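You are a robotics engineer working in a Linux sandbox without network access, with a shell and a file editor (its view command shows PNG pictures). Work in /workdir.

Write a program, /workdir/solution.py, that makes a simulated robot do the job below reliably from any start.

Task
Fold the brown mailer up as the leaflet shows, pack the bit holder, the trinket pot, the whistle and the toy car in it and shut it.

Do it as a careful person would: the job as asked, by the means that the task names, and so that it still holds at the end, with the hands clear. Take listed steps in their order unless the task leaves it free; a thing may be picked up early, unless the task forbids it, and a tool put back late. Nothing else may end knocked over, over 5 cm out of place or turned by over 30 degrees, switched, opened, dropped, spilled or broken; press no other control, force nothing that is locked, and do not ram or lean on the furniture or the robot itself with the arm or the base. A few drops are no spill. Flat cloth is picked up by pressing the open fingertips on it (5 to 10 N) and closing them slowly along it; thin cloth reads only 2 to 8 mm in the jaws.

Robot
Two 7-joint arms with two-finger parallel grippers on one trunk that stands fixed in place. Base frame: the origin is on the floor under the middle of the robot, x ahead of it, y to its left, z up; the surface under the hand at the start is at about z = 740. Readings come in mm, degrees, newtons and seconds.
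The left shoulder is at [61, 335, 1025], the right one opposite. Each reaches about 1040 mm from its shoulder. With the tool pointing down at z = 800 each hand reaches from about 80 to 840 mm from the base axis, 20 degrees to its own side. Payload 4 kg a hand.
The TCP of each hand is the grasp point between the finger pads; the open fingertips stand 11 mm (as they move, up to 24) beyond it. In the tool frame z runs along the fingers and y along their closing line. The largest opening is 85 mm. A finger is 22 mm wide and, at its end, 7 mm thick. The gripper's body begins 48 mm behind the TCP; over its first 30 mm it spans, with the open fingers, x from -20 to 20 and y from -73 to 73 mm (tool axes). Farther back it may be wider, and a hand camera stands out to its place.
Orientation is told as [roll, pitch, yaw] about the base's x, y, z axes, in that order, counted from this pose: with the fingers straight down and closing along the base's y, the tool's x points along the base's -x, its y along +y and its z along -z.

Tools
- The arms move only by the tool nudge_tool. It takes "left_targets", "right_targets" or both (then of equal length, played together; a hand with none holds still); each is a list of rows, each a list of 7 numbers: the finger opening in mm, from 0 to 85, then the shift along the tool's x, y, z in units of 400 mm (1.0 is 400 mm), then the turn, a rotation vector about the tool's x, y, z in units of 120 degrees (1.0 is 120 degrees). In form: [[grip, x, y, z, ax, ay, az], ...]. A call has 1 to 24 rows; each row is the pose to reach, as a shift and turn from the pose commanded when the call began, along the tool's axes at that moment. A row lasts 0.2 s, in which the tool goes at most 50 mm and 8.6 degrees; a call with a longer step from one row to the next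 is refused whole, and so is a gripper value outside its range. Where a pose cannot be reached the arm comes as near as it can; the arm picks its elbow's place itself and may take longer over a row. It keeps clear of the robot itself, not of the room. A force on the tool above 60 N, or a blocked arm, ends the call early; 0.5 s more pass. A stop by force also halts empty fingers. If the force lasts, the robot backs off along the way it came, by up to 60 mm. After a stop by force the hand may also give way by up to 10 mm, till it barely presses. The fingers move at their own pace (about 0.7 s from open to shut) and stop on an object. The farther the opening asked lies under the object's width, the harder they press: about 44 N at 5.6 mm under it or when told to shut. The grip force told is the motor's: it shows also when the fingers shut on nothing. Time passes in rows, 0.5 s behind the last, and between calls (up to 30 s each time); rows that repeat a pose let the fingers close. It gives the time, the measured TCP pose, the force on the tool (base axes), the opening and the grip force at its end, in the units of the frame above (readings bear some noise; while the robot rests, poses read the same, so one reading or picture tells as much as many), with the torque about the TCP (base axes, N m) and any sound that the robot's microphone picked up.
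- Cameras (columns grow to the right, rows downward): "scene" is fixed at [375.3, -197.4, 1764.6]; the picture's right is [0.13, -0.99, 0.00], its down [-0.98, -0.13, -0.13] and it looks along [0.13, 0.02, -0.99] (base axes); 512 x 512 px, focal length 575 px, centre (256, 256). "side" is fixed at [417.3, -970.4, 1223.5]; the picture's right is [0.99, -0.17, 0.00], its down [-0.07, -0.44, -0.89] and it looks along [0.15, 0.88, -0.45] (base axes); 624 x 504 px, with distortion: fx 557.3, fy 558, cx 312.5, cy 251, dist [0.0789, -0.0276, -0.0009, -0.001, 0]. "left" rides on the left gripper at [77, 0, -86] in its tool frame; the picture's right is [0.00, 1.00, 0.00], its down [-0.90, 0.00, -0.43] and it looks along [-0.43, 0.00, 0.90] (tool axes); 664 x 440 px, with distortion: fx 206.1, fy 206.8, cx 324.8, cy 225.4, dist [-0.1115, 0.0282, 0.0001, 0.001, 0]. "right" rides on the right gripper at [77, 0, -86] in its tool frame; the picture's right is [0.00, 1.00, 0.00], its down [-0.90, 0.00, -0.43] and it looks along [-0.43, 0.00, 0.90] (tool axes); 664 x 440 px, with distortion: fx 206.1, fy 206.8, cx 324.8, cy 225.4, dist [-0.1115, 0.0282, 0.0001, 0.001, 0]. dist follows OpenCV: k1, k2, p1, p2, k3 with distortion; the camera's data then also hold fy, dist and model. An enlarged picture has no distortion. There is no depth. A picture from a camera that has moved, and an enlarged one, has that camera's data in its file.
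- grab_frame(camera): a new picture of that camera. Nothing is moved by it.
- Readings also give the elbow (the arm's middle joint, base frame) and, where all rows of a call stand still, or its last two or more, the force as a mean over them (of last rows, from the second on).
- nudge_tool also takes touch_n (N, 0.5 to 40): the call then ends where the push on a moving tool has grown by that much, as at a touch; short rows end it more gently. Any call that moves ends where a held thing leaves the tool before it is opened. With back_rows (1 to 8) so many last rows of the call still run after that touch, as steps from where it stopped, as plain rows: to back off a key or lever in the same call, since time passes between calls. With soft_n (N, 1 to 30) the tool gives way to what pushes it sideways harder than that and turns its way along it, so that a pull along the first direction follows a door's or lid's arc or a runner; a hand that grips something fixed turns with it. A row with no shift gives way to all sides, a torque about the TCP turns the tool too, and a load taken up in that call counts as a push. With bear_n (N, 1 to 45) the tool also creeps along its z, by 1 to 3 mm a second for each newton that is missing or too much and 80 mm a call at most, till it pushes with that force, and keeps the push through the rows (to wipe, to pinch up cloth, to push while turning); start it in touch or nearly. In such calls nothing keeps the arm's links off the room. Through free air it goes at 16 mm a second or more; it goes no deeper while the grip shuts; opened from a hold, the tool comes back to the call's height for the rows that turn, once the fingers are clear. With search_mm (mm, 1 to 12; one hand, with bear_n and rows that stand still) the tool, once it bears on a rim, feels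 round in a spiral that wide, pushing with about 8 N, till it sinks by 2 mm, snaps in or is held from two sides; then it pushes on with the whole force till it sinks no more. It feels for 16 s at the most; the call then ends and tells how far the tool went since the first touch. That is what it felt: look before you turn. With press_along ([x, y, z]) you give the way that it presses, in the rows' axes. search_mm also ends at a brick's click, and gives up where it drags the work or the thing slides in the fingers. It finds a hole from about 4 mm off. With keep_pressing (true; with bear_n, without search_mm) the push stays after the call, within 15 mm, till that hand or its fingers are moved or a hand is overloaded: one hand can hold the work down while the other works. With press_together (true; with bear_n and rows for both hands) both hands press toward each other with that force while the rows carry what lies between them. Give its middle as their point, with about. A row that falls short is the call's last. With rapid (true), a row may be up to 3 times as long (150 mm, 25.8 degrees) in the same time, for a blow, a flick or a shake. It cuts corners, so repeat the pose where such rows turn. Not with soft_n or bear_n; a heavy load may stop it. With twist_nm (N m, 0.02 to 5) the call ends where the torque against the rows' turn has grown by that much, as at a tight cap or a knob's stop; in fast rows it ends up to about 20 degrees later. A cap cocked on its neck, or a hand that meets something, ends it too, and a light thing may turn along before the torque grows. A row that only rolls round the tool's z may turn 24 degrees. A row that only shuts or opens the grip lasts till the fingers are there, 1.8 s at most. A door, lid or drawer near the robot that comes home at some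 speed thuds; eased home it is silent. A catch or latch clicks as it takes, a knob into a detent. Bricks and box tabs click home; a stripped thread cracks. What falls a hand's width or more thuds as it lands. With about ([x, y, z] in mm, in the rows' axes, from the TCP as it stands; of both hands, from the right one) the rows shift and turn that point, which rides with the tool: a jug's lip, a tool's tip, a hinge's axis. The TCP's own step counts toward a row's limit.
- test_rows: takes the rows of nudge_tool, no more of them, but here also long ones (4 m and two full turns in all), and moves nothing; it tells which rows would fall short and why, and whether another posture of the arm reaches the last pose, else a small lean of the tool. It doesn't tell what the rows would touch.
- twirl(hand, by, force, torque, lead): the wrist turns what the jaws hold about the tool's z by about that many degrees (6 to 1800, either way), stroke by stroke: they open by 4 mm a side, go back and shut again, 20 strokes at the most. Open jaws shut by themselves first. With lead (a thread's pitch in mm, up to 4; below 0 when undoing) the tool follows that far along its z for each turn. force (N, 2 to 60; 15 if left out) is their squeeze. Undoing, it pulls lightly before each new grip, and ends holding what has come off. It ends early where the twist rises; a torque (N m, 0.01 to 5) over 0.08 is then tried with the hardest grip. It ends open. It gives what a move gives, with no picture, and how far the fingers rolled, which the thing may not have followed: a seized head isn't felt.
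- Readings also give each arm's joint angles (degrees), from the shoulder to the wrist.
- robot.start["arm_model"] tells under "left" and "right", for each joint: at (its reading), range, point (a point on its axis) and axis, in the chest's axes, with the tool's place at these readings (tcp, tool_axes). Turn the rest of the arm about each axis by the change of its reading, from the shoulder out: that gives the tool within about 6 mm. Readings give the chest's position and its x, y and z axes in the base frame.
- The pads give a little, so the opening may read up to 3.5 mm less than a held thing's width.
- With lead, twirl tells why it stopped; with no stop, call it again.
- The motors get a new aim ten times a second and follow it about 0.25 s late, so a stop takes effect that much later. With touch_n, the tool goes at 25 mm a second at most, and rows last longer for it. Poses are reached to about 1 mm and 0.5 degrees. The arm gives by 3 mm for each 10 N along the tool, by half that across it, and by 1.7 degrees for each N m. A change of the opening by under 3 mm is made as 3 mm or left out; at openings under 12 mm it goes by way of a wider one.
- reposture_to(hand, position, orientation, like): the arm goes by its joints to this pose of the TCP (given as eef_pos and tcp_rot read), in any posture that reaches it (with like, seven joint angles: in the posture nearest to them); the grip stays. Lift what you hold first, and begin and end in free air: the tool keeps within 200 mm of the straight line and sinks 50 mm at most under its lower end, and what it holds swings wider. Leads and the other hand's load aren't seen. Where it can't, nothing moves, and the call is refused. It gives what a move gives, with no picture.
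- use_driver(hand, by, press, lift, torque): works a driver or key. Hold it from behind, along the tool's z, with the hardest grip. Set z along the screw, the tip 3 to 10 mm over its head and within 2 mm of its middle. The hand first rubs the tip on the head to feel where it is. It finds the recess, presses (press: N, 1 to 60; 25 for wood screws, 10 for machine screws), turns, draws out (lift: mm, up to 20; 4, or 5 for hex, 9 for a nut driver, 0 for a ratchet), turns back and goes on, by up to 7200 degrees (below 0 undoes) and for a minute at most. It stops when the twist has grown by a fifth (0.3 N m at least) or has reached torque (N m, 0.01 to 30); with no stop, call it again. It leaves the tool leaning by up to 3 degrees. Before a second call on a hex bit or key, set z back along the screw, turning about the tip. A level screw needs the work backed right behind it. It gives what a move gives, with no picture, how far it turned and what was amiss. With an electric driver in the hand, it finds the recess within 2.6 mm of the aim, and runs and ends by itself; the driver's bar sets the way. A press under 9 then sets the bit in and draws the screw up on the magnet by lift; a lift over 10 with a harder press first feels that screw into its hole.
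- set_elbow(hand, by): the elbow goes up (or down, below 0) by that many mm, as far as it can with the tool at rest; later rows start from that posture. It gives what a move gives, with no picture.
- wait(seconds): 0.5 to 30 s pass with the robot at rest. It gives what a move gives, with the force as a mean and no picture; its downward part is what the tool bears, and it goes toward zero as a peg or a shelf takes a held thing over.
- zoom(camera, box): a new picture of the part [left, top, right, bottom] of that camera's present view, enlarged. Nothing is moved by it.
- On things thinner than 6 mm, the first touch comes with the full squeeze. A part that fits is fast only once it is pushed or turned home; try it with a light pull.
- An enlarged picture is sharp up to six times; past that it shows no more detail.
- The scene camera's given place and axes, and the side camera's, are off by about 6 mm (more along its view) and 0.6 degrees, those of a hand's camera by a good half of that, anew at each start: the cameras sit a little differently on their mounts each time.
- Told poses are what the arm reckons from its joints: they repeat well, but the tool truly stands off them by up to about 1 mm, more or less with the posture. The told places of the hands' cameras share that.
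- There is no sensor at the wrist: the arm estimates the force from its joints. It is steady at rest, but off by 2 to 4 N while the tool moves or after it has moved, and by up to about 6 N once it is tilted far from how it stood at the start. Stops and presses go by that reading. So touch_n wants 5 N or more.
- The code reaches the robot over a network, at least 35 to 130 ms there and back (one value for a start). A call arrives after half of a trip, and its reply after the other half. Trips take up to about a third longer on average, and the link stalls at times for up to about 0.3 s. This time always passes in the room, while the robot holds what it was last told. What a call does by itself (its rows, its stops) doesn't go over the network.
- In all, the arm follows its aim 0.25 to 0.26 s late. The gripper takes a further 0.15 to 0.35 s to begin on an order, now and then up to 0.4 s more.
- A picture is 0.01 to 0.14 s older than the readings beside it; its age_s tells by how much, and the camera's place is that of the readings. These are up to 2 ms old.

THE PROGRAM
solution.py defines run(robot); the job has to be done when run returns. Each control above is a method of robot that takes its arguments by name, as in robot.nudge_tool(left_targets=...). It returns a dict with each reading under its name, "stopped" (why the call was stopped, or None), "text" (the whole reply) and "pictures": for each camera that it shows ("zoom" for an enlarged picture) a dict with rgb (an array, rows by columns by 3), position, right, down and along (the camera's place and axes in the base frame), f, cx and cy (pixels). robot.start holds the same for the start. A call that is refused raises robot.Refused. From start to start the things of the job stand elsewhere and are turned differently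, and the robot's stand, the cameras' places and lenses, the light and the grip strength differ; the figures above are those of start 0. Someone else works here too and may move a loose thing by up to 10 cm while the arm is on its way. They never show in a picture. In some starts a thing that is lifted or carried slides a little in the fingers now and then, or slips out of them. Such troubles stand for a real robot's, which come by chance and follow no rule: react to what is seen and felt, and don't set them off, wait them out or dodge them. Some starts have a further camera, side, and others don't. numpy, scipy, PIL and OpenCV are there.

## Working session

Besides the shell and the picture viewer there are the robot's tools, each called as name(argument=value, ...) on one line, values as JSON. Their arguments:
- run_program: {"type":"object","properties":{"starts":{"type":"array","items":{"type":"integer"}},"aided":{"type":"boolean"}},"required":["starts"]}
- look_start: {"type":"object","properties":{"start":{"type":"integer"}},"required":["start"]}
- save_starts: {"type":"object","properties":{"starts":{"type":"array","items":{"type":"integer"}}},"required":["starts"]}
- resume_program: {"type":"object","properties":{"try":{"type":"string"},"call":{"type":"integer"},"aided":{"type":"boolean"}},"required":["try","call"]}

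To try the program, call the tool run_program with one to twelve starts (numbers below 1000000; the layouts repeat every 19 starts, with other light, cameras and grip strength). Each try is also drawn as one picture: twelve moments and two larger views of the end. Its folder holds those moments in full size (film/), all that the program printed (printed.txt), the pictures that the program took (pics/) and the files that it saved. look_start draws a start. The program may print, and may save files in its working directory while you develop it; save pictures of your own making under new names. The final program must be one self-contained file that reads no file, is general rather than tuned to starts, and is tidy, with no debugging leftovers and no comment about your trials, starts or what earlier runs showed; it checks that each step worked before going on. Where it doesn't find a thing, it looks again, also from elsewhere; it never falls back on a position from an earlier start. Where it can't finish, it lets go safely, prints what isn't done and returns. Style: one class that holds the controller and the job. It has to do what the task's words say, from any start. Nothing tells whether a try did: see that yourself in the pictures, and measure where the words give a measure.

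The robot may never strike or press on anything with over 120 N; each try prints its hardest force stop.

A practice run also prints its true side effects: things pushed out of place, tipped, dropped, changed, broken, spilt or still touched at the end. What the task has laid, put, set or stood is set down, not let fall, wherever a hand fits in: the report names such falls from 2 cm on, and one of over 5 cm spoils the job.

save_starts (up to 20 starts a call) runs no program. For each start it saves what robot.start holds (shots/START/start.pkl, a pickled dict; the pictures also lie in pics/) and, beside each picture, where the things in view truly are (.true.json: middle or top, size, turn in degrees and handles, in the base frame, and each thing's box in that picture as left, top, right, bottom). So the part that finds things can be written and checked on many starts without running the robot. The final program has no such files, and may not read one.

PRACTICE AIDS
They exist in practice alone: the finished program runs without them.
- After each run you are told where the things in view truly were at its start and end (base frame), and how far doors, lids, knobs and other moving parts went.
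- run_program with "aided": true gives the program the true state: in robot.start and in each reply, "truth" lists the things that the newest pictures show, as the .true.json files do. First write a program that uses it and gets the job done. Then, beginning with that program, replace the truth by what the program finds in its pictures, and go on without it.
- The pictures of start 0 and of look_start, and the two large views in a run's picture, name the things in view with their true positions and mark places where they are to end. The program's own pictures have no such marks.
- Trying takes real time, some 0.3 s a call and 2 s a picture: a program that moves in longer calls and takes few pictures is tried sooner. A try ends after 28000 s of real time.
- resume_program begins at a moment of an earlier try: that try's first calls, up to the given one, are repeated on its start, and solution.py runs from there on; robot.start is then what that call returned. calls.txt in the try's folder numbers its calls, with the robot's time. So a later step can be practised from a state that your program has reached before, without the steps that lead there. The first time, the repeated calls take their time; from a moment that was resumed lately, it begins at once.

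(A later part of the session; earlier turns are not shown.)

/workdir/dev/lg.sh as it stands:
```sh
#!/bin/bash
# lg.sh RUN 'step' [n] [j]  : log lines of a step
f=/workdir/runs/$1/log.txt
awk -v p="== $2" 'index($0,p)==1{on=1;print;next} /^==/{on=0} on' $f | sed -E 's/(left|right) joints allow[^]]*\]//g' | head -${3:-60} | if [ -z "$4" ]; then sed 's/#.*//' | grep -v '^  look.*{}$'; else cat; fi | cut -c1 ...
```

```bash
cd /workdir; dev/lg.sh 085_start97 'folding the left wing' 25; dev/lg.sh 085_start97 'folding the tuck' 25;  dev/lg.sh 085_start97 'shutting' 60; grep -n 'LT=' runs/085_start97/log.txt | sed 's/#.*//' | cut -c1-150 | tail -14
```

```text
== folding the left wing call 349
[350] 588 retire L(-199.9,-14.9,165.7|2,1,0|0)  
[351] 590 hold R(11.0,-5.8,124.5|0,-0,-2|0)  
  look 53 q [0.51] [513.2, -116.1, -90.0] err [0.1, -0.8, 0.0] {} 0.8s
[354] 592 hold R(10.3,-6.0,80.3|0,-2,-2|0)  
[355] 594 hold R(10.0,-6.2,8.7|-0,-3,-0|0)  
[356] 595 hold R(9.8,-5.8,5.6|2,-8,25|0)  
[357] 597 hold R(9.8,-5.9,5.6|-1,-4,24|0)  
  look 54 q [0.59] [514.0, -116.5, -89.9] err [0.5, -0.0, 0.1] {} 1.0s
[360] 600 fold_wing L(-118.3,103.4,81.7|-1,-1,0|0)  
[361] 604 fold_wing L(-56.1,58.9,111.2|-1,1,2|0) lid=-9 LW=156 box=(518,-119,-93,0) 
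[362] 609 fold_wing L(-56.2,58.9,111.2|-1,1,2|0) R(12.2,-4.1,5.7|4,-2,26|0) back=89 
[363] 611 fold_wing L(-153.8,56.6,104.5|1,-1,0|0) LW=90 
[364] 613 retire L(-153.3,57.7,145.1|0,1,-1|0)  
[365] 614 retire L(-200.6,-14.5,165.3|1,-0,1|0)  
[366] 616 retire R(10.5,-9.0,129.8|-1,-2,-0|0) lid=-7 box=(516,-119,-93,0) 
[367] 618 retire R(200.1,-14.8,165.2|0,-2,-0|0)  
  look 55 q [0.56] [515.4, -119.0, -92.5] err [0.0, -0.6, 0.5] {LW=90/90, lid=-4, front=88, back=88} 1.7s
== folding the tuck flap call 388
[389] 654 hold L(-11.1,-4.2,126.1|2,-0,0|0)  
  look 59 q [0.58] [515.2, -117.4, -92.6] err [-0.6, -0.8, -0.6] {} 0.8s
[392] 656 hold L(-10.9,-3.9,80.7|1,-1,2|0)  
[393] 658 hold L(-10.0,-5.5,8.3|2,-0,1|0)  
[394] 660 hold L(-9.3,-5.2,6.1|-4,-7,25|0)  
[395] 661 hold L(-9.3,-5.2,6.1|-0,-2,24|0)  
  look 60 q [0.59] [516.9, -117.6, -93.4] err [-0.5, 0.9, -1.4] {} 1.1s
[398] 664 fold_tuck R(29.1,74.2,277.6|0,-2,-1|70)  
[399] 666 fold_tuck R(30.3,73.4,205.0|-0,-0,-0|70)  
[400] 668 fold_tuck R(30.5,73.6,200.0|-1,-2,-0|3) lid=-5 tuck=5 
[401] 671 fold_tuck R(29.2,164.6,114.9|-3,-1,2|3) back=85 front=90 lid=-66 tuck=111 
[402] 675 fold_tuck L(-9.2,-6.7,6.2|-1,-2,25|0) R(29.2,164.7,114.5|-3,-1,2|3) lid=-67 
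[403] 677 fold_tuck R(29.8,115.8,181.7|-5,-1,-1|3) back=89 lid=-30 tuck=56 box=(516,-118,-93,0) 
[404] 679 fold_tuck R(30.6,117.0,183.8|-1,-0,-0|40) lid=-31 tuck=57 
[405] 681 fold_tuck R(200.1,63.1,249.7|-2,-0,0|40)  
[406] 683 retire R(199.1,-13.7,165.1|0,-0,-0|0)  
[407] 684 retire L(-9.9,-8.9,128.0|1,-2,0|0) RW=89 box=(515,-117,-93,0) 
[408] 686 retire L(-200.6,-16.1,164.8|2,-1,-0|0)  
[409] 688 folding R(210.9,50.2,219.6|1,-3,1|0)  
  look 61 q [0.58] [513.7, -116.1, -92.8] err [-0.9, -1.4, 0.2] {lid=-30, tuck=57/57, front=88, back=88} 1.6s
[412] 691 retire R(200.1,-15.3,164.4|0,-1,0|0)  
== shutting the lid call 490
[491] 808 shut L(-199.5,-30.3,159.1|1,-0,2|0)  
[492] 811 hold L(-99.5,-9.6,125.0|2,-1,1|0)  
  look 75 q [0.57] [514.4, -117.0, -93.1] err [0.1, -0.6, -0.1] {} 0.8s
[495] 812 hold L(-100.6,-9.6,87.8|1,-0,1|0)  
[496] 813 hold L(-99.5,-10.3,67.3|1,0,1|0)  
[497] 815 hold L(-98.7,-9.5,59.2|-2,-5,25|0)  
[498] 816 hold L(-98.9,-9.5,59.3|1,-1,25|0)  
  look 76 q [0.57] [514.3, -117.3, -93.1] err [0.3, -0.7, -0.1] {} 1.1s
[501] 820 shut R(27.3,107.2,248.7|-1,-1,-0|85)  
[502] 821 shut R(27.7,107.1,161.0|-1,-1,0|85)  
[503] 826 shut R(28.2,-51.6,122.6|4,9,20|86) lid=26 tuck=60 LW=76 LT=96 LI=85 box=(483,-118,-111,0) 
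[504] 827 shut R(28.4,-44.4,123.0|4,2,14|77) lid=24 tuck=72 LT=95 
[505] 830 shut R(29.9,-36.6,117.1|6,-0,13|69) lid=22 tuck=89 
[506] 832 shut R(30.6,-29.8,111.3|6,-5,16|61) lid=23 tuck=103 
[507] 834 shut R(30.0,-27.9,101.7|11,-3,38|61) lid=26 tuck=111 LW=75 LO=89 LT=96 LI=84 
[508] 835 shut R(29.0,-33.6,101.5|7,10,26|68) lid=25 tuck=105 LW=74 LO=90 LT=95 LI=85 
[509] 838 shut R(28.9,-30.6,105.8|2,2,11|63) lid=16 tuck=113 LT=94 box=(477,-113,-113,0) stops so far: 1, the hardest at 65 N stopped in row 9 (right hand): the force on the tool passed its limit at 65 N (the readings are from aft
LETGO RuntimeError: stopped in row 9 (right hand): the force on the tool passed its limit at 65 N (the readings are from after the stop); the commanded pose
[510] 840 let_go R(29.3,-31.5,114.0|-2,-1,2|83) lid=15 tuck=96 box=(476,-114,-114,0) stops so far: 1, the hardest at 65 N 
[511] 842 let_go R(29.1,-44.7,175.3|-1,-1,1|83) lid=5 tuck=66 box=(474,-114,-115,0) stops so far: 1, the hardest at 65 N 
[512] 843 let_go L(-131.0,-9.4,119.0|1,-1,1|0)  stops so far: 1, the hardest at 65 N 
[513] 845 retire R(200.7,-14.9,163.8|0,-2,-2|0) lid=4 box=(474,-119,-115,0) stops so far: 1, the hardest at 65 N 
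[514] 848 retire L(-199.7,-14.3,165.1|3,-0,0|0)  stops so far: 1, the hardest at 65 N 
[515] 851 retire L(-199.6,-14.5,165.7|0,-1,1|0)  stops so far: 1, the hardest at 65 N 
  look 77 q [0.38, 0.41] [476.5, -111.3, -115.5] err [-8.0, -1.1, -0.5] {lid=86/4, tuck=91/66, front=88, back=88} 5.3s
FAILED shutting the lid
[520] 859 shut L(-199.4,-30.5,159.6|2,-0,2|0)  stops so far: 1, the hardest at 65 N 
[521] 861 retire R(199.7,-15.3,164.9|-1,-2,-1|0)  stops so far: 1, the hardest at 65 N 
[522] 864 hold L(-99.3,-9.9,124.3|1,-1,0|0)  stops so far: 1, the hardest at 65 N 
  look 78 q [0.39, 0.36] [473.7, -117.8, -115.8] err [-1.0, -0.8, -0.8] {} 2.3s
[527] 867 hold L(-100.7,-9.6,87.7|1,0,1|0)  stops so far: 1, the hardest at 65 N 
[528] 868 hold L(-101.2,-10.5,68.3|1,-0,-0|0) back=91 stops so far: 1, the hardest at 65 N 
[529] 870 hold L(-99.8,-9.8,58.4|1,-6,24|0)  stops so far: 1, the hardest at 65 N 
[530] 871 hold L(-100.1,-9.7,58.3|0,-1,25|0)  stops so far: 1, the hardest at 65 N 
  look 79 q [0.41, 0.42] [474.7, -118.7, -115.5] err [-0.5, 0.5, -0.5] {} 2.4s
[535] 877 shut R(28.5,8.5,250.2|-0,-1,-1|85)  stops so far: 1, the hardest at 65 N 
[536] 879 shut R(28.1,-40.2,105.3|-0,-2,2|52) lid=11 tuck=129 stops so far: 1, the hardest at 65 N 
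[537] 883 shut R(27.4,-51.3,53.5|-1,-1,-1|52)  stops so far: 1, the hardest at 65 N 
[538] 884 shut R(27.1,-52.5,174.4|-1,-1,-1|52) lid=-4 tuck=72 stops so far: 1, the hardest at 65 N 
[539] 886 retire R(200.2,-15.6,164.8|-0,-2,-1|0) back=89 stops so far: 1, the hardest at 65 N 
[540] 887 retire L(-99.2,-13.3,129.9|2,-1,1|0)  stops so far: 1, the hardest at 65 N 
[541] 890 retire L(-200.2,-14.1,165.3|2,-0,0|0)  stops so far: 1, the hardest at 65 N 
[542] 894 retire L(-200.5,-14.4,165.1|2,-0,0|0)  stops so far: 1, the hardest at 65 N 
[543] 895 reposture L(-200.3,-14.5,164.9|1,-0,1|0)  stops so far: 1, the hardest at 65 N 
  look 80 q [0.57] [473.1, -118.3, -115.7] err [-0.3, -1.1, -0.7] {lid=101, tuck=88, front=88, back=88} 1.7s
238:[271] 446 roll_in L(-79.1,-4.1,54.1|1,0,2|48) LBE=89 LFE=89 LO=86 LT=65 LI=44 
239:[272] 449 roll_in L(-84.9,-4.2,12.4|1,-1,3|32) LFE=90 LO=89 LT=96 LI=59 RFE=76 
240:[273] 453 roll_in L(-92.5,-4.3,12.7|4,-0,3|16) LBE=90 LT=73 LI=100 RFE=75 box=(516,-165,-90,0) 
241:[274] 455 roll_in L(-95.8,-3.6,12.8|1,-1,4|9) LO=90 LT=71 LI=109 RBE=74 box=(516,-165,-91,0) 
242:[275] 458 roll_in L(-95.7,-2.0,4.4|-2,-2,18|9) LT=80 LI=100 heard: click, click 
250:  look 44 q [0.67] [514.1, -164.2, -90.2] err [-0.8, -0.9, -0.2] {LO=90, LT=65, LI=97, front=90/91, back=88/88, lid=-17/-16} 2.8s
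253:[287] 479 lock_side L(-93.5,-3.7,60.9|-2,-9,21|0) LT=82 LI=98 
258:  look 45 q [0.61] [513.8, -164.4, -90.4] err [-0.6, -1.2, -0.4] {LO=90/90, LT=79/82, LI=94/98, front=91, back=89, lid=-17} 2.4s
268:[304] 503 crease_ridge R(97.9,-4.4,60.8|7,-7,26|0) LT=83 RBE=86 RFE=86 RO=63 RT=13 RI=106 
467:[503] 826 shut R(28.2,-51.6,122.6|4,9,20|86) lid=26 tuck=60 LW=76 LT=96 LI=85 box=(483,-118,-111,0) 
468:[504] 827 shut R(28.4,-44.4,123.0|4,2,14|77) lid=24 tuck=72 LT=95 
471:[507] 834 shut R(30.0,-27.9,101.7|11,-3,38|61) lid=26 tuck=111 LW=75 LO=89 LT=96 LI=84 
472:[508] 835 shut R(29.0,-33.6,101.5|7,10,26|68) lid=25 tuck=105 LW=74 LO=90 LT=95 LI=85 
473:[509] 838 shut R(28.9,-30.6,105.8|2,2,11|63) lid=16 tuck=113 LT=94 box=(477,-113,-113,0) stops so far: 1, the hardest at 65 N stopped in row 9 (ri
```

```bash
cd /workdir; dev/lg.sh 085_start62 'folding the left wing' 45; for r in runs/08[35]*; do echo $r $(grep -E '^  look.*\{(L|R)W=' $r/log.txt | grep -oE '(L|R)W=[-0-9/]+' | tail -n +3); done
```

```text
== folding the left wing call 327
[328] 546 hold R(10.6,-4.1,124.5|0,-1,1|0)  
  look 47 q [0.49] [455.1, -115.6, -88.0] err [0.6, 0.1, 0.0] {} 0.8s
[331] 548 hold R(9.7,-4.9,80.3|-0,-0,-0|0)  
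[332] 550 hold R(8.7,-5.7,9.1|-1,-1,0|0)  
[333] 552 hold R(9.2,-4.9,6.0|1,-7,25|0)  
[334] 553 hold R(9.2,-5.0,6.0|0,-1,25|0)  
  look 48 q [0.57] [456.2, -115.7, -88.0] err [0.8, 1.2, -0.0] {} 1.2s
[337] 556 fold_wing L(-117.2,102.2,80.7|-2,0,0|0) LW=-1 
[338] 561 fold_wing L(-55.5,59.7,111.5|-1,-1,1|0) lid=-12 LW=156 box=(458,-119,-91,0) 
[339] 565 fold_wing L(-56.0,60.0,111.4|-2,-1,1|0) R(12.0,-3.7,5.7|4,-2,25|0) LW=155 
[340] 568 fold_wing L(-153.3,58.0,104.8|-0,2,2|0) LW=90 
[341] 569 retire L(-154.1,58.3,145.5|-2,2,-1|0)  
[342] 570 retire L(-199.1,-14.6,164.8|-2,2,1|0)  
[343] 572 retire R(9.6,-8.1,132.3|-1,-3,-2|0) lid=-9 box=(457,-118,-91,0) 
[344] 574 retire R(199.6,-15.6,165.2|-3,-1,-0|0)  
  look 49 q [0.56] [457.1, -118.5, -91.0] err [0.5, 0.1, -0.0] {LW=57/90, lid=-8, front=88, back=88} 2.4s
FAILED folding the left wing
[347] 579 hold R(10.3,-4.5,124.6|-0,-1,0|0)  
  look 50 q [0.52] [456.9, -118.3, -91.0] err [0.3, -0.1, -0.0] {} 0.7s
[350] 581 hold R(11.2,-4.9,80.0|-1,-1,2|0)  
[351] 582 hold R(11.2,-5.0,8.7|-1,-1,1|0)  
[352] 584 hold R(10.9,-5.1,5.8|1,-5,26|0)  
[353] 585 hold R(10.9,-5.2,5.9|1,-2,25|0)  
  look 51 q [0.59] [457.2, -118.8, -90.9] err [0.8, 0.2, 0.1] {} 1.1s
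[356] 589 fold_wing L(-118.8,100.3,85.2|-2,1,0|0)  
[357] 593 fold_wing L(-55.5,57.4,109.1|-4,-2,-0|0) lid=-13 LW=162 
[358] 598 fold_wing L(-55.8,57.4,109.3|-4,-2,-0|0) R(10.5,-5.4,5.9|1,-2,25|0) LW=161 
[359] 601 fold_wing L(-152.5,54.5,103.6|-0,1,1|0) LW=95 
[360] 603 retire L(-153.5,55.0,144.1|-1,2,-1|0)  
[361] 604 retire L(-199.7,-15.4,165.7|0,0,1|0)  
[362] 605 retire R(11.7,-7.1,134.1|-1,-2,-1|0) lid=-9 box=(456,-119,-91,0) 
[363] 607 retire R(199.1,-14.1,163.8|-1,-1,0|0)  
  look 52 q [0.58] [456.5, -118.8, -91.3] err [-0.2, 0.5, -0.3] {LW=56/95, lid=-8, front=88, back=88} 2.6s
FAILED folding the left wing
[366] 613 hold R(11.1,-5.8,126.3|-2,-1,0|0)  
  look 53 q [0.51] [456.1, -118.6, -91.0] err [-0.4, 0.1, -0.0] {} 0.8s
[369] 615 hold R(8.6,-5.0,79.5|-1,-2,1|0)  
[370] 617 hold R(9.1,-5.6,8.1|-1,-0,1|0)  
[371] 618 hold R(9.0,-5.8,5.9|1,-5,25|0)  
[372] 620 hold R(9.1,-5.8,5.9|-0,-1,25|0)  
  look 54 q [0.64] [456.1, -118.6, -91.2] err [-0.4, 0.1, -0.2] {} 1.1s
[375] 624 fold_wing L(-119.2,99.8,84.9|-1,2,-1|0)  
[376] 628 fold_wing L(-53.3,59.4,109.3|-4,-2,0|0) lid=-14 LW=164 
[377] 632 fold_wing L(-53.5,59.5,109.3|-3,-2,0|0) R(9.0,-5.8,5.9|-0,-1,25|0) LW=163 
runs/083_start58 LW=91/90 RW=91/90
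runs/083_start60 LW=88/90 RW=93/92
runs/083_start61 LW=91/92 RW=90/91
runs/083_start62 LW=57/90 LW=87/96 RW=90/91
runs/083_start64
runs/083_start66 LW=90/90 RW=85/91
runs/083_start67 LW=90/90 RW=90/90
runs/083_start69 LW=90/89 RW=90/90
runs/085_start106 LW=81/90 RW=93/91
runs/085_start109 LW=88/88 RW=54/92 RW=93/94
runs/085_start58
runs/085_start62 LW=57/90 LW=56/95 LW=56/97 LW=56/98
runs/085_start64 LW=91/91 RW=90/90
runs/085_start91 LW=91/89 RW=90/90
runs/085_start92 LW=89/90 RW=91/90
runs/085_start94 LW=90/90 RW=93/90
runs/085_start95 LW=91/91 RW=94/91
runs/085_start97 LW=90/90 RW=89/90
```

```bash
cd /workdir; for r in 97 94 109; do echo == $r; grep -nE ' (L|R)W=' runs/085_start$r/log.txt | grep -v look | sed 's/#.*//' | cut -c1-150 | tail -n +8 | head -20; done; dev/lg.sh 085_start94 shutting 22
```

```text
== 97
68:[77] 113 fold_back_wall R(112.8,133.5,122.3|1,-1,-2|3) back=53 front=1 lid=4 RW=19 box=(420,-198,-89,0) 
69:[78] 116 fold_back_wall R(114.3,0.8,121.7|5,-0,19|4) back=138 lid=-32 LBE=-5 RBE=-5 RW=-10 
71:[80] 126 fold_back_wall R(113.6,104.9,134.8|2,-4,2|3) back=81 lid=-16 LBE=-1 RBE=-1 RW=5 box=(421,-197,-89,0) 
127:[143] 235 fold_ear R(73.6,29.4,37.1|0,-3,0|0) back=75 RBE=130 RW=4 box=(501,-210,-89,0) 
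320:[361] 604 fold_wing L(-56.1,58.9,111.2|-1,1,2|0) lid=-9 LW=156 box=(518,-119,-93,0) 
322:[363] 611 fold_wing L(-153.8,56.6,104.5|1,-1,0|0) LW=90 
336:[379] 632 fold_wing R(116.2,96.6,87.7|2,-3,-0|0) RW=6 box=(517,-119,-92,0) 
337:[380] 636 fold_wing R(56.2,50.2,109.4|1,-3,0|0) back=90 lid=-9 RW=155 
338:[381] 641 fold_wing L(-9.6,-3.9,6.1|-1,-1,24|0) R(56.4,50.4,109.6|0,-3,1|0) back=89 RW=154 
339:[382] 644 fold_wing R(153.5,50.5,103.8|-1,-3,-1|0) RW=90 
342:[385] 647 retire L(-10.6,-7.5,128.2|1,0,-0|0) lid=-7 LW=78 box=(516,-118,-92,0) 
362:[407] 684 retire L(-9.9,-8.9,128.0|1,-2,0|0) RW=89 box=(515,-117,-93,0) 
467:[503] 826 shut R(28.2,-51.6,122.6|4,9,20|86) lid=26 tuck=60 LW=76 LT=96 LI=85 box=(483,-118,-111,0) 
471:[507] 834 shut R(30.0,-27.9,101.7|11,-3,38|61) lid=26 tuck=111 LW=75 LO=89 LT=96 LI=84 
472:[508] 835 shut R(29.0,-33.6,101.5|7,10,26|68) lid=25 tuck=105 LW=74 LO=90 LT=95 LI=85 
== 94
68:[77] 113 fold_back_wall R(113.7,133.3,122.9|-1,2,-3|3) back=52 front=2 lid=5 LO=1 RW=19 box=(431,-157,-90,1) 
69:[78] 116 fold_back_wall R(115.0,-1.2,122.5|3,1,19|5) back=135 front=1 lid=-28 LBE=-1 LO=0 RBE=-1 RW=-10 box=(430,-157,-90,0) 
71:[80] 126 fold_back_wall R(113.8,104.0,135.2|-4,-2,-3|3) back=80 lid=-15 LBE=-1 RBE=-1 RW=6 box=(431,-156,-89,0) 
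127:[143] 230 fold_ear R(73.4,28.2,36.4|3,-1,2|0) back=78 RBE=128 RW=5 
140:[157] 255 hold R(28.6,-0.6,6.9|4,-5,26|0) RW=6 
325:[363] 633 roll_in R(118.5,-5.0,109.7|1,0,-0|85) RW=5 RI=32 box=(520,-140,-93,6) 
385:[441] 753 fold_wing L(-56.0,55.6,110.6|-1,-2,-1|0) back=88 lid=-6 LW=156 RI=75 box=(519,-112,-94,0) 
387:[443] 760 fold_wing L(-153.2,55.4,104.2|1,-0,-1|0) LW=90 RI=74 
402:[462] 786 fold_wing R(56.8,50.9,109.8|4,-0,0|0) lid=-6 RW=156 
403:[463] 791 fold_wing L(-9.3,-4.0,6.6|-1,-3,25|0) R(57.0,51.1,109.9|4,0,0|0) lid=-7 RW=155 
404:[464] 794 fold_wing R(154.4,52.0,103.8|-1,-1,1|0) RFE=96 RW=90 
407:[467] 797 retire L(-11.2,-6.9,126.0|0,-1,-1|0) lid=-4 LW=78 box=(516,-110,-94,0) 
536:[589] 980 shut R(27.5,-49.6,121.6|5,12,21|86) lid=26 tuck=61 LW=76 LT=96 LI=85 box=(484,-110,-110,0) 
540:[593] 988 shut R(27.2,-27.5,101.3|14,-0,41|60) lid=26 tuck=112 LW=75 LO=89 LT=96 LI=84 
542:[595] 991 shut R(27.5,-30.5,106.2|5,5,13|64) lid=17 tuck=110 LW=74 box=(477,-107,-111,0) stops so far: 1, the hardest at 66 N stopped in row 9 (ri
579:[646] 1068 shut R(26.4,-52.7,119.3|6,12,21|86) lid=25 tuck=68 LW=76 LT=96 LI=84 box=(439,-96,-133,0) stops so far: 1, the hardest at 66 N 
583:[650] 1078 shut R(26.5,-29.6,99.9|11,2,44|60) back=89 lid=28 tuck=116 LW=74 LO=89 LT=96 LI=84 stops so far: 1, the hardest at 66 N 
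585:[652] 1082 shut R(26.2,-38.4,106.6|5,5,12|69) back=91 lid=19 tuck=106 LW=73 LT=94 LI=85 box=(435,-91,-134,0) stops so far: 2, the hardest at 66 N 
606:[680] 1120 shut R(27.9,-47.7,125.9|4,10,12|86) lid=26 LW=72 LT=95 box=(408,-70,-150,0) right hand out of reach, approached as far as the arm can: 
== 109
76:[87] 129 fold_back_wall R(112.6,133.3,122.3|-4,0,-4|3) back=53 front=1 lid=3 RW=18 box=(422,-175,-91,1) 
77:[88] 133 fold_back_wall R(113.8,-0.2,120.8|-2,1,15|4) back=138 lid=-33 LBE=-6 RBE=-6 RW=-11 box=(421,-176,-92,0) 
79:[90] 141 fold_back_wall R(113.1,104.0,134.1|-4,-3,-3|3) back=81 lid=-16 LBE=-1 RBE=-1 RW=5 box=(423,-175,-91,0) 
80:[91] 142 fold_back_wall R(113.4,104.1,134.5|-2,-2,-0|40) back=76 lid=-15 RW=6 
238:[269] 424 retire L(-199.1,-14.5,165.7|-1,-0,-1|0) RFE=75 RW=5 RO=53 
366:[414] 664 fold_wing L(-118.0,103.0,80.5|-1,1,1|0) LW=-1 
367:[415] 669 fold_wing L(-56.1,61.7,111.0|-2,-3,1|0) lid=-10 LW=152 box=(521,-115,-96,0) 
369:[417] 676 fold_wing L(-153.7,60.1,104.6|-0,1,-0|0) LW=88 
383:[433] 697 fold_wing R(121.0,98.7,88.2|-3,-1,-0|0) RW=6 
384:[434] 702 fold_wing R(54.5,50.7,108.8|-1,-2,-0|0) lid=-9 RW=158 
385:[435] 706 fold_wing L(-8.6,-6.1,5.9|-2,-1,25|0) R(54.7,50.8,108.9|-2,-1,0|0) RW=157 
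386:[436] 709 fold_wing R(151.3,51.6,102.8|-3,-1,-1|0) RW=92 
389:[439] 712 retire L(-10.1,-8.2,127.6|-1,0,-1|0) lid=-7 LW=80 box=(518,-113,-96,0) 
401:[453] 732 fold_wing R(55.0,53.7,108.6|-3,-3,-2|0) lid=-11 RW=160 
402:[454] 736 fold_wing L(-8.5,-6.6,5.8|0,-1,24|0) R(55.2,53.9,108.9|-3,-2,-1|0) RW=159 
403:[455] 740 fold_wing R(151.7,51.6,102.5|-1,-2,-0|0) RW=94 
532:[577] 917 shut R(28.6,-62.2,108.5|-4,1,1|85) lid=58 LW=88 LT=91 LI=89 box=(515,-110,-96,0) 
537:[582] 926 shut R(27.9,-31.2,77.7|-1,-2,2|41) lid=72 LW=89 
== shutting the lid call 576
[577] 960 shut L(-198.9,-30.1,159.0|1,0,0|0)  
[578] 963 hold L(-99.6,-9.4,123.7|-0,-0,-1|0)  
  look 85 q [0.53] [515.6, -109.1, -93.6] err [0.1, 0.6, 0.4] {} 1.0s
[581] 965 hold L(-99.9,-10.2,87.8|-0,-1,-0|0)  
[582] 966 hold L(-99.6,-9.7,68.0|0,0,0|0)  
[583] 967 hold L(-98.6,-9.9,60.1|-1,-7,24|0)  
[584] 968 hold L(-98.9,-9.8,60.1|1,1,24|0)  
  look 86 q [0.53] [515.6, -109.6, -93.8] err [0.6, 0.7, 0.2] {} 1.0s
[587] 972 shut R(29.0,105.9,250.0|1,-0,2|85)  
[588] 975 shut R(27.1,106.5,160.5|1,1,1|85)  
[589] 980 shut R(27.5,-49.6,121.6|5,12,21|86) lid=26 tuck=61 LW=76 LT=96 LI=85 box=(484,-110,-110,0) 
[590] 981 shut R(28.0,-44.2,120.2|4,4,10|79) lid=24 tuck=75 LT=95 box=(483,-110,-111,0) 
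[591] 983 shut R(29.2,-35.0,114.3|7,4,10|69) back=91 lid=22 tuck=92 
[592] 985 shut R(29.2,-29.2,108.3|9,-5,16|61) lid=24 tuck=106 
[593] 988 shut R(27.2,-27.5,101.3|14,-0,41|60) lid=26 tuck=112 LW=75 LO=89 LT=96 LI=84 
[594] 989 shut R(27.5,-33.0,101.6|8,9,28|68) lid=25 tuck=105 LO=90 LT=95 LI=85 
[595] 991 shut R(27.5,-30.5,106.2|5,5,13|64) lid=17 tuck=110 LW=74 box=(477,-107,-111,0) stops so far: 1, the hardest at 66 N stopped in row 9 (right hand): the force on the tool passed its limit at 66 N (the readings are from aft
LETGO RuntimeError: stopped in row 9 (right hand): the force on the tool passed its limit at 66 N (the readings are from after the stop); the commanded pose
[596] 994 let_go R(28.4,-30.4,115.1|1,-1,3|85) lid=15 tuck=94 LT=94 box=(475,-107,-111,0) stops so far: 1, the hardest at 66 N 
[597] 996 let_go R(27.4,-44.6,175.4|1,1,3|85) lid=5 tuck=66 box=(474,-107,-112,0) stops so far: 1, the hardest at 66 N 
[598] 997 let_go L(-131.3,-10.6,119.4|2,-0,-1|0)  stops so far: 1, the hardest at 66 N 
```

```bash
cd /workdir; python3 dev/looks.py 085_start62 2 660 49 52
```

```text
(no output)
```

View /workdir/pics/m.png

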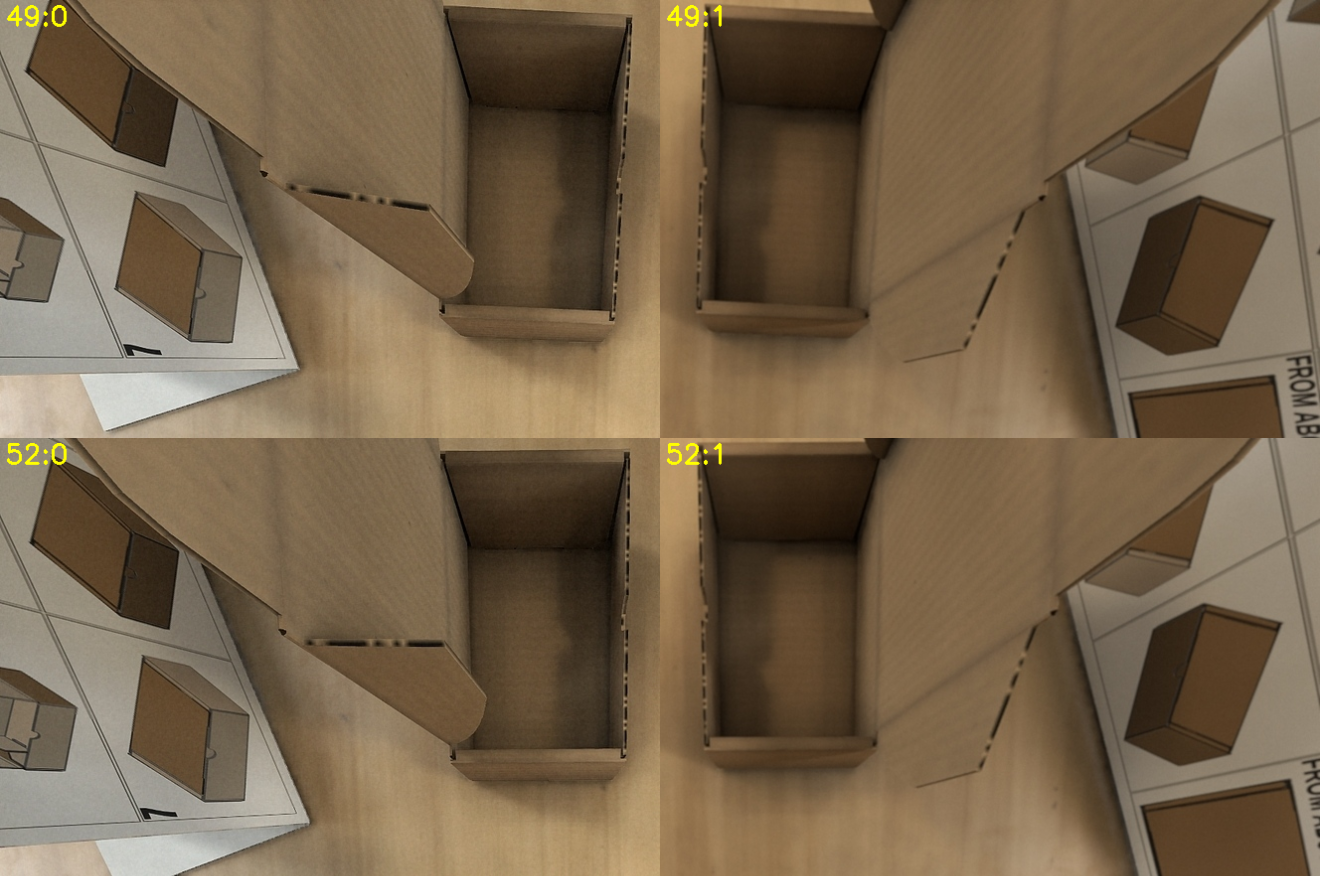

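```bash
cd /workdir; for r in 64 97 109 94; do echo "=== $r"; dev/lg.sh 085_start$r 'locking the right' 40 | grep -E 'crease_ridge|roll_in|hold |look' | head -$([ $r = 64 ] && echo 14 || echo 15) | cut -c1-170; done
```

```text
=== 64
[279] 477 hold L(-93.7,-3.1,124.0|1,-0,0|0)  
  look 41 q [0.65] [521.0, -138.2, -91.0] err [0.2, -0.0, -0.0] {} 0.7s
[282] 479 hold L(-93.8,-3.3,86.7|-0,-1,-1|0)  
[283] 480 hold L(-93.8,-3.7,66.8|0,-1,-0|0)  
[284] 481 hold L(-92.8,-4.1,61.3|-2,-6,21|0) LT=82 box=(522,-138,-91,0) 
[285] 482 hold L(-92.7,-4.1,61.2|-0,-2,21|0) LI=97 
  look 42 q [0.61] [521.2, -137.8, -91.2] err [-0.1, -0.8, -0.2] {} 0.7s
[288] 485 crease_ridge R(215.2,-4.9,49.5|-2,1,0|0)  
[289] 489 crease_ridge R(91.5,-3.6,61.3|1,-5,29|0) RBE=90 RFE=90 RO=90 RT=84 RI=31 
[290] 492 crease_ridge L(-92.5,-4.5,61.2|-0,-2,22|0) R(91.5,-3.6,61.2|1,-5,28|0) RT=85 
[291] 494 crease_ridge R(169.8,-3.7,80.2|-2,-0,0|0) RFE=84 RO=48 RT=46 
[292] 498 roll_in R(178.2,-3.8,47.2|-2,1,4|49)  
[293] 503 roll_in R(79.7,-4.1,54.5|2,1,1|49) RBE=89 RFE=89 RO=86 RT=67 RI=41 
[294] 506 roll_in R(85.7,-4.7,12.8|-2,0,4|32) RO=89 RT=98 RI=58 
=== 97
[294] 489 hold L(-95.9,-4.3,124.7|1,-1,-0|0)  
  look 46 q [0.6] [514.1, -164.3, -90.4] err [-0.7, -1.0, -0.4] {} 1.0s
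[297] 492 hold L(-93.2,-4.0,86.8|1,-1,2|0) front=90 
[298] 493 hold L(-93.6,-4.3,66.4|-1,-1,2|0)  
[299] 495 hold L(-91.8,-4.1,61.0|-4,-8,21|0)  
[300] 496 hold L(-91.9,-4.0,61.0|-1,-2,21|0) LI=97 
  look 47 q [0.57] [514.4, -164.5, -90.5] err [-0.4, -0.6, -0.5] {} 0.8s
[303] 499 crease_ridge R(214.0,-4.1,49.9|-0,-2,-0|0) RO=10 
[304] 503 crease_ridge R(97.9,-4.4,60.8|7,-7,26|0) LT=83 RBE=86 RFE=86 RO=63 RT=13 RI=106 
[305] 506 crease_ridge L(-92.8,-4.7,61.2|-1,-0,21|0) R(97.8,-4.3,60.9|7,-6,26|0) RBE=87 RFE=87 
[306] 508 crease_ridge R(170.6,-4.3,80.7|-1,-2,-0|0) RFE=80 RO=28 RT=4 RI=59 
[307] 512 roll_in R(178.6,-4.4,47.1|1,-2,1|48) LI=96 RI=61 
[308] 517 roll_in R(80.1,-4.3,53.7|-0,-0,1|48) RBE=89 RFE=89 RO=86 RT=10 RI=102 
[309] 520 roll_in R(85.9,-4.0,11.9|-2,-0,0|32) RBE=90 RFE=90 RO=90 RT=13 RI=139 
[310] 525 roll_in R(93.2,-4.4,10.9|-4,-1,-1|14) RT=48 RI=125 
=== 109
[316] 504 hold L(-94.2,-4.4,124.2|-1,-0,-2|0)  
  look 48 q [0.62] [519.1, -141.1, -92.3] err [1.2, -1.9, -0.3] {} 0.8s
[319] 506 hold L(-93.8,-3.9,86.2|-1,-0,-2|0)  
[320] 507 hold L(-93.4,-3.9,66.8|-1,0,-1|0)  
[321] 509 hold L(-92.4,-4.1,61.0|-3,-6,22|0) LT=82 LI=97 
[322] 510 hold L(-92.5,-4.1,61.0|-0,-1,22|0)  
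  look 49 q [0.51] [519.2, -139.9, -92.4] err [-0.0, -1.8, -0.4] {} 0.7s
[325] 512 crease_ridge R(214.6,-3.8,49.8|-3,0,-1|0)  
[326] 516 crease_ridge R(96.9,-3.4,62.2|7,-7,29|0) RBE=87 RFE=87 RO=65 RT=17 RI=102 
[327] 519 crease_ridge L(-91.5,-4.2,61.0|-0,-0,22|0) R(96.7,-3.5,62.2|6,-7,29|0)  
[328] 521 crease_ridge R(169.1,-4.0,80.0|-1,-1,-1|0) RFE=80 RO=28 RT=7 RI=57 
[329] 525 roll_in R(178.5,-4.5,46.3|-3,-1,-0|49) RI=59 
[330] 530 roll_in R(80.1,-3.0,54.2|-2,0,-0|49) RBE=89 RFE=89 RO=86 RT=13 RI=100 
[331] 533 roll_in R(85.8,-2.9,12.0|-4,1,1|32) RBE=90 RFE=90 RO=90 RT=14 RI=138 
[332] 536 roll_in R(90.9,-3.2,12.1|-4,-0,-1|21) RT=38 RI=129 stopped in row 7 (right hand): the held thing left the tool; the commanded pose is now the measured one 
=== 94
[331] 565 hold L(-95.1,-3.9,125.3|1,-1,-1|0)  
  look 50 q [0.58] [525.6, -137.6, -89.5] err [0.6, 0.6, -0.5] {} 0.7s
[334] 568 hold L(-93.7,-4.0,86.4|1,0,-1|0) back=88 front=90 
[335] 569 hold L(-93.6,-3.9,66.2|1,0,1|0)  
[336] 570 hold L(-91.9,-3.9,61.6|-2,-5,22|0)  
[337] 572 hold L(-92.0,-4.0,61.6|-1,-1,22|0)  
  look 51 q [0.52] [525.3, -137.9, -89.4] err [0.9, 0.3, -0.4] {} 0.7s
[340] 574 crease_ridge R(214.1,-3.8,50.2|0,-0,2|0) RO=10 
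[341] 579 crease_ridge R(92.4,-4.7,47.0|1,1,3|0) RBE=72 RO=20 RT=0 RI=53 
[342] 582 crease_ridge L(-92.3,-3.4,61.6|-1,-1,21|0) R(93.2,-4.2,47.3|1,1,2|0)  
[343] 584 crease_ridge R(170.0,-3.5,80.1|0,0,2|0)  
[344] 587 roll_in R(178.5,-4.1,46.5|-0,1,2|48) RO=19 
[345] 594 roll_in R(84.5,-0.7,63.5|9,-0,20|52) RBE=86 RFE=86 RO=67 RT=11 RI=96 box=(527,-129,-89,0) 
[346] 596 roll_in R(102.5,-0.4,42.2|7,-1,7|44) RBE=82 RFE=82 RO=38 RT=128 RI=-14 stopped in row 9 (right hand): the held thing left the tool; the commanded pose is now th
[347] 598 roll_in R(105.2,0.2,41.1|7,0,6|39) RBE=80 RFE=80 RO=32 RT=127 RI=-10 stopped in row 5 (right hand): the held thing left the tool; the commanded pose is now the 
```

```bash
cd /workdir; dev/lg.sh 085_start92 'packing' 100 | sed -n 18,62p | cut -c1-260
```

```text
[405] 667 lower L(-50.7,-0.5,6.8|-0,-1,1|26)  stopped in row 10 (left hand): the force on the tool changed by as much as was asked; the commanded pose now lies on the row's line, as far  
[406] 668 carry L(-50.8,-0.3,8.6|-0,-1,0|35)  
[407] 669 carry L(-50.6,-0.3,88.5|-1,-0,-1|35)  
[408] 670 retire L(-50.4,0.0,145.0|-2,-1,0|35)  
[409] 672 retire L(-200.3,-15.0,165.1|-0,-1,-1|0)  
  look 62 q [0.65] [517.7, -110.0, -93.8] err [0.1, -0.3, 0.2] {} 0.7s
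  things 62 {'BH': (1448, [520.0, -62.0], [-1.0, -2.0])}
  things 62 {'BH': (1726, [521.0, -60.0], [-0.0, 0.0])}
  packed {'BH': 1}
[412] 674 aim_at L(-345.9,9.2,150.4|-1,-1,-0|56)  
  things 63 {'TP': (1568, [579.0, 144.0], [-0.0, -1.0]), 'whistle': (660, [527.0, 168.0], [1.0, -6.0]), 'TC': (1259, [637.0, 172.0], [-2.0, -0.0])}
[414] 676 go_over L(-273.6,25.9,88.2|-1,-1,0|56)  
  things 64 {'TP': (1592, [577.0, 144.0], [-2.0, -1.0]), 'whistle': (289, [532.0, 161.0], [4.0, -19.0]), 'TC': (1247, [637.0, 170.0], [-2.0, -2.0])}
[416] 677 aim_at L(-257.7,41.8,87.2|-1,-1,1|56)  
[417] 679 lower L(-257.7,42.3,42.5|-0,-2,0|56)  
[418] 681 lower L(-257.3,43.3,21.6|-2,-2,1|56)  stopped in row 7 (left hand): the force on the tool changed by as much as was asked; the commanded pose now lies on the row's line, as far a 
LETGO RuntimeError: the fingers do not get down round the trinket pot
[419] 682 let_go L(-257.2,42.0,91.7|-1,-0,-0|56)  
[420] 683 retire L(-257.7,43.1,145.0|-1,-1,-1|56)  
[421] 685 retire L(-199.4,-15.1,164.7|-2,-1,-1|0)  
  look 65 q [0.63] [518.0, -109.9, -93.8] err [-0.1, 0.0, 0.2] {} 1.1s
  things 65 {'BH': (1455, [520.0, -62.0], [-0.0, -2.0])}
  things 65 {'BH': (1727, [521.0, -60.0], [-0.0, 0.0])}
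  packed {'BH': 0}
[424] 688 aim_at L(-346.1,8.6,149.0|-2,-2,1|56)  
  things 66 {'TP': (1565, [551.0, 133.0], [-0.0, -1.0]), 'whistle': (679, [527.0, 167.0], [1.0, -6.0]), 'TC': (1270, [637.0, 172.0], [-2.0, -0.0])}
[426] 690 go_over L(-267.5,22.1,87.3|-2,-2,-0|56)  
  things 67 {'TP': (1601, [551.0, 135.0], [-0.0, 1.0]), 'whistle': (609, [527.0, 168.0], [-0.0, -10.0]), 'TC': (660, [639.0, 155.0], [-0.0, -15.0])}
[428] 691 aim_at L(-246.9,16.5,88.3|-1,-1,-1|56)  
[429] 692 lower L(-247.1,16.1,41.9|-1,-1,1|56)  
[430] 694 lower L(-247.2,17.3,20.8|-2,-3,1|56)  stopped in row 7 (left hand): the force on the tool changed by as much as was asked; the commanded pose now lies on the row's line, as far a 
LETGO RuntimeError: the fingers do not get down round the trinket pot
[431] 696 let_go L(-247.5,16.4,90.8|-1,-2,-1|56)  
[432] 696 retire L(-246.4,16.5,145.1|-1,-1,0|56)  
[433] 698 retire L(-200.1,-14.5,164.8|-1,-1,0|0)  
  look 68 q [0.63] [517.9, -110.0, -93.8] err [-0.0, -0.1, 0.2] {} 0.6s
  things 68 {'BH': (1458, [520.0, -62.0], [-1.0, -2.0])}
  things 68 {'BH': (1720, [521.0, -60.0], [-0.0, 0.0])}
  packed {'BH': 1}
[436] 700 aim_at L(-345.1,8.4,149.5|-1,-1,0|40)  
  things 69 {'TP': (1559, [551.0, 134.0], [-0.0, 0.0]), 'whistle': (671, [527.0, 168.0], [2.0, -5.0]), 'TC': (1267, [637.0, 172.0], [-2.0, 1.0])}
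[438] 702 go_over L(-302.3,-9.5,88.4|-1,-2,0|40)  
  things 70 {'TP': (1528, [551.0, 135.0], [0.0, 1.0]), 'whistle': (720, [527.0, 168.0], [1.0, -4.0]), 'TC': (1406, [637.0, 173.0], [-2.0, -0.0])}
[440] 703 aim_at L(-278.0,-10.0,87.2|-1,-1,1|40)  
[441] 704 lower L(-278.8,-9.6,42.1|-0,-1,-1|40)  
```

```bash
cd /workdir; dev/lg.sh 085_start92 'packing' 200 | grep -E 'things|lower|LETGO|carry' | sed -n 26,75p | grep -v "{'BH'" | sed 's/stopped in.*//' | cut -c1-200; python3 dev/looks.py 085_start92 3 440 64 67 70
```

```text
[429] 692 lower L(-247.1,16.1,41.9|-1,-1,1|56)  
[430] 694 lower L(-247.2,17.3,20.8|-2,-3,1|56)  
LETGO RuntimeError: the fingers do not get down round the trinket pot
  things 69 {'TP': (1559, [551.0, 134.0], [-0.0, 0.0]), 'whistle': (671, [527.0, 168.0], [2.0, -5.0]), 'TC': (1267, [637.0, 172.0], [-2.0, 1.0])}
  things 70 {'TP': (1528, [551.0, 135.0], [0.0, 1.0]), 'whistle': (720, [527.0, 168.0], [1.0, -4.0]), 'TC': (1406, [637.0, 173.0], [-2.0, -0.0])}
[441] 704 lower L(-278.8,-9.6,42.1|-0,-1,-1|40)  
[442] 706 lower L(-278.4,-8.0,22.2|-1,-1,1|40)  
LETGO RuntimeError: the fingers do not get down round the whistle
  things 72 {'TP': (1562, [551.0, 134.0], [-1.0, -1.0]), 'whistle': (672, [527.0, 167.0], [1.0, -6.0]), 'TC': (1263, [637.0, 172.0], [-2.0, -0.0])}
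  things 73 {'TP': (1537, [551.0, 136.0], [-0.0, 1.0]), 'whistle': (721, [527.0, 168.0], [1.0, -4.0]), 'TC': (1396, [637.0, 173.0], [-2.0, -0.0])}
[453] 716 lower L(-278.6,-9.2,41.5|-0,-1,-0|40)  
[454] 718 lower L(-277.5,-8.5,21.9|-1,-1,2|40)  
LETGO RuntimeError: the fingers do not get down round the whistle
  things 75 {'TP': (1569, [551.0, 135.0], [-0.0, -1.0]), 'whistle': (673, [527.0, 167.0], [2.0, -6.0]), 'TC': (1263, [637.0, 172.0], [-2.0, -0.0])}
  things 76 {'TP': (1711, [550.0, 136.0], [-1.0, -0.0]), 'whistle': (1065, [530.0, 171.0], [4.0, -4.0]), 'TC': (1196, [638.0, 170.0], [-1.0, -1.0])}
[465] 728 lower L(-285.4,101.4,42.1|-1,-1,1|40)  
[466] 731 lower L(-286.4,101.6,3.9|-1,-1,1|40)  
[467] 732 carry L(-286.8,101.0,8.0|-0,-0,-1|40)  
[468] 733 carry L(-286.6,101.2,7.5|-0,-1,-1|23)  
[469] 735 carry L(-286.9,100.9,88.4|-1,-2,-2|23)  
[471] 740 lower L(50.3,-0.8,41.7|0,-1,0|23)  
[472] 742 lower L(51.4,-0.3,6.2|-2,-2,0|23)  
[473] 744 carry L(50.5,-0.2,8.0|-2,-2,0|33)  
[474] 745 carry L(50.8,0.1,87.8|-1,-1,-0|33)  
FAILED packing the four things
  things 79 {'TP': (1560, [551.0, 135.0], [-1.0, -1.0]), 'whistle': (674, [528.0, 167.0], [2.0, -6.0])}
  things 80 {'TP': (1603, [550.0, 136.0], [-3.0, -0.0]), 'whistle': (584, [527.0, 166.0], [0.0, -11.0])}
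[486] 756 lower L(-247.4,16.2,42.2|-2,-1,-0|56)  
[487] 759 lower L(-247.8,16.1,4.0|-1,-2,1|56)  
[488] 760 carry L(-246.9,15.2,8.0|-0,-1,-1|56)  
[489] 762 carry L(-246.7,15.4,10.9|-2,-1,1|46)  
[490] 763 carry L(-246.8,15.1,90.3|-2,-2,-0|46)  
[492] 769 lower L(0.5,32.6,45.5|-2,-1,0|46)  
[493] 772 lower L(1.0,32.8,9.5|-1,-1,1|46)  
[494] 773 carry L(1.1,32.9,12.5|-1,-1,0|55)  
[495] 774 carry L(0.7,33.3,88.7|-1,-1,-0|55)  
  things 82 {'whistle': (643, [527.0, 167.0], [2.0, -6.0])}
  things 83 {'whistle': (711, [527.0, 169.0], [2.0, -4.0])}
```

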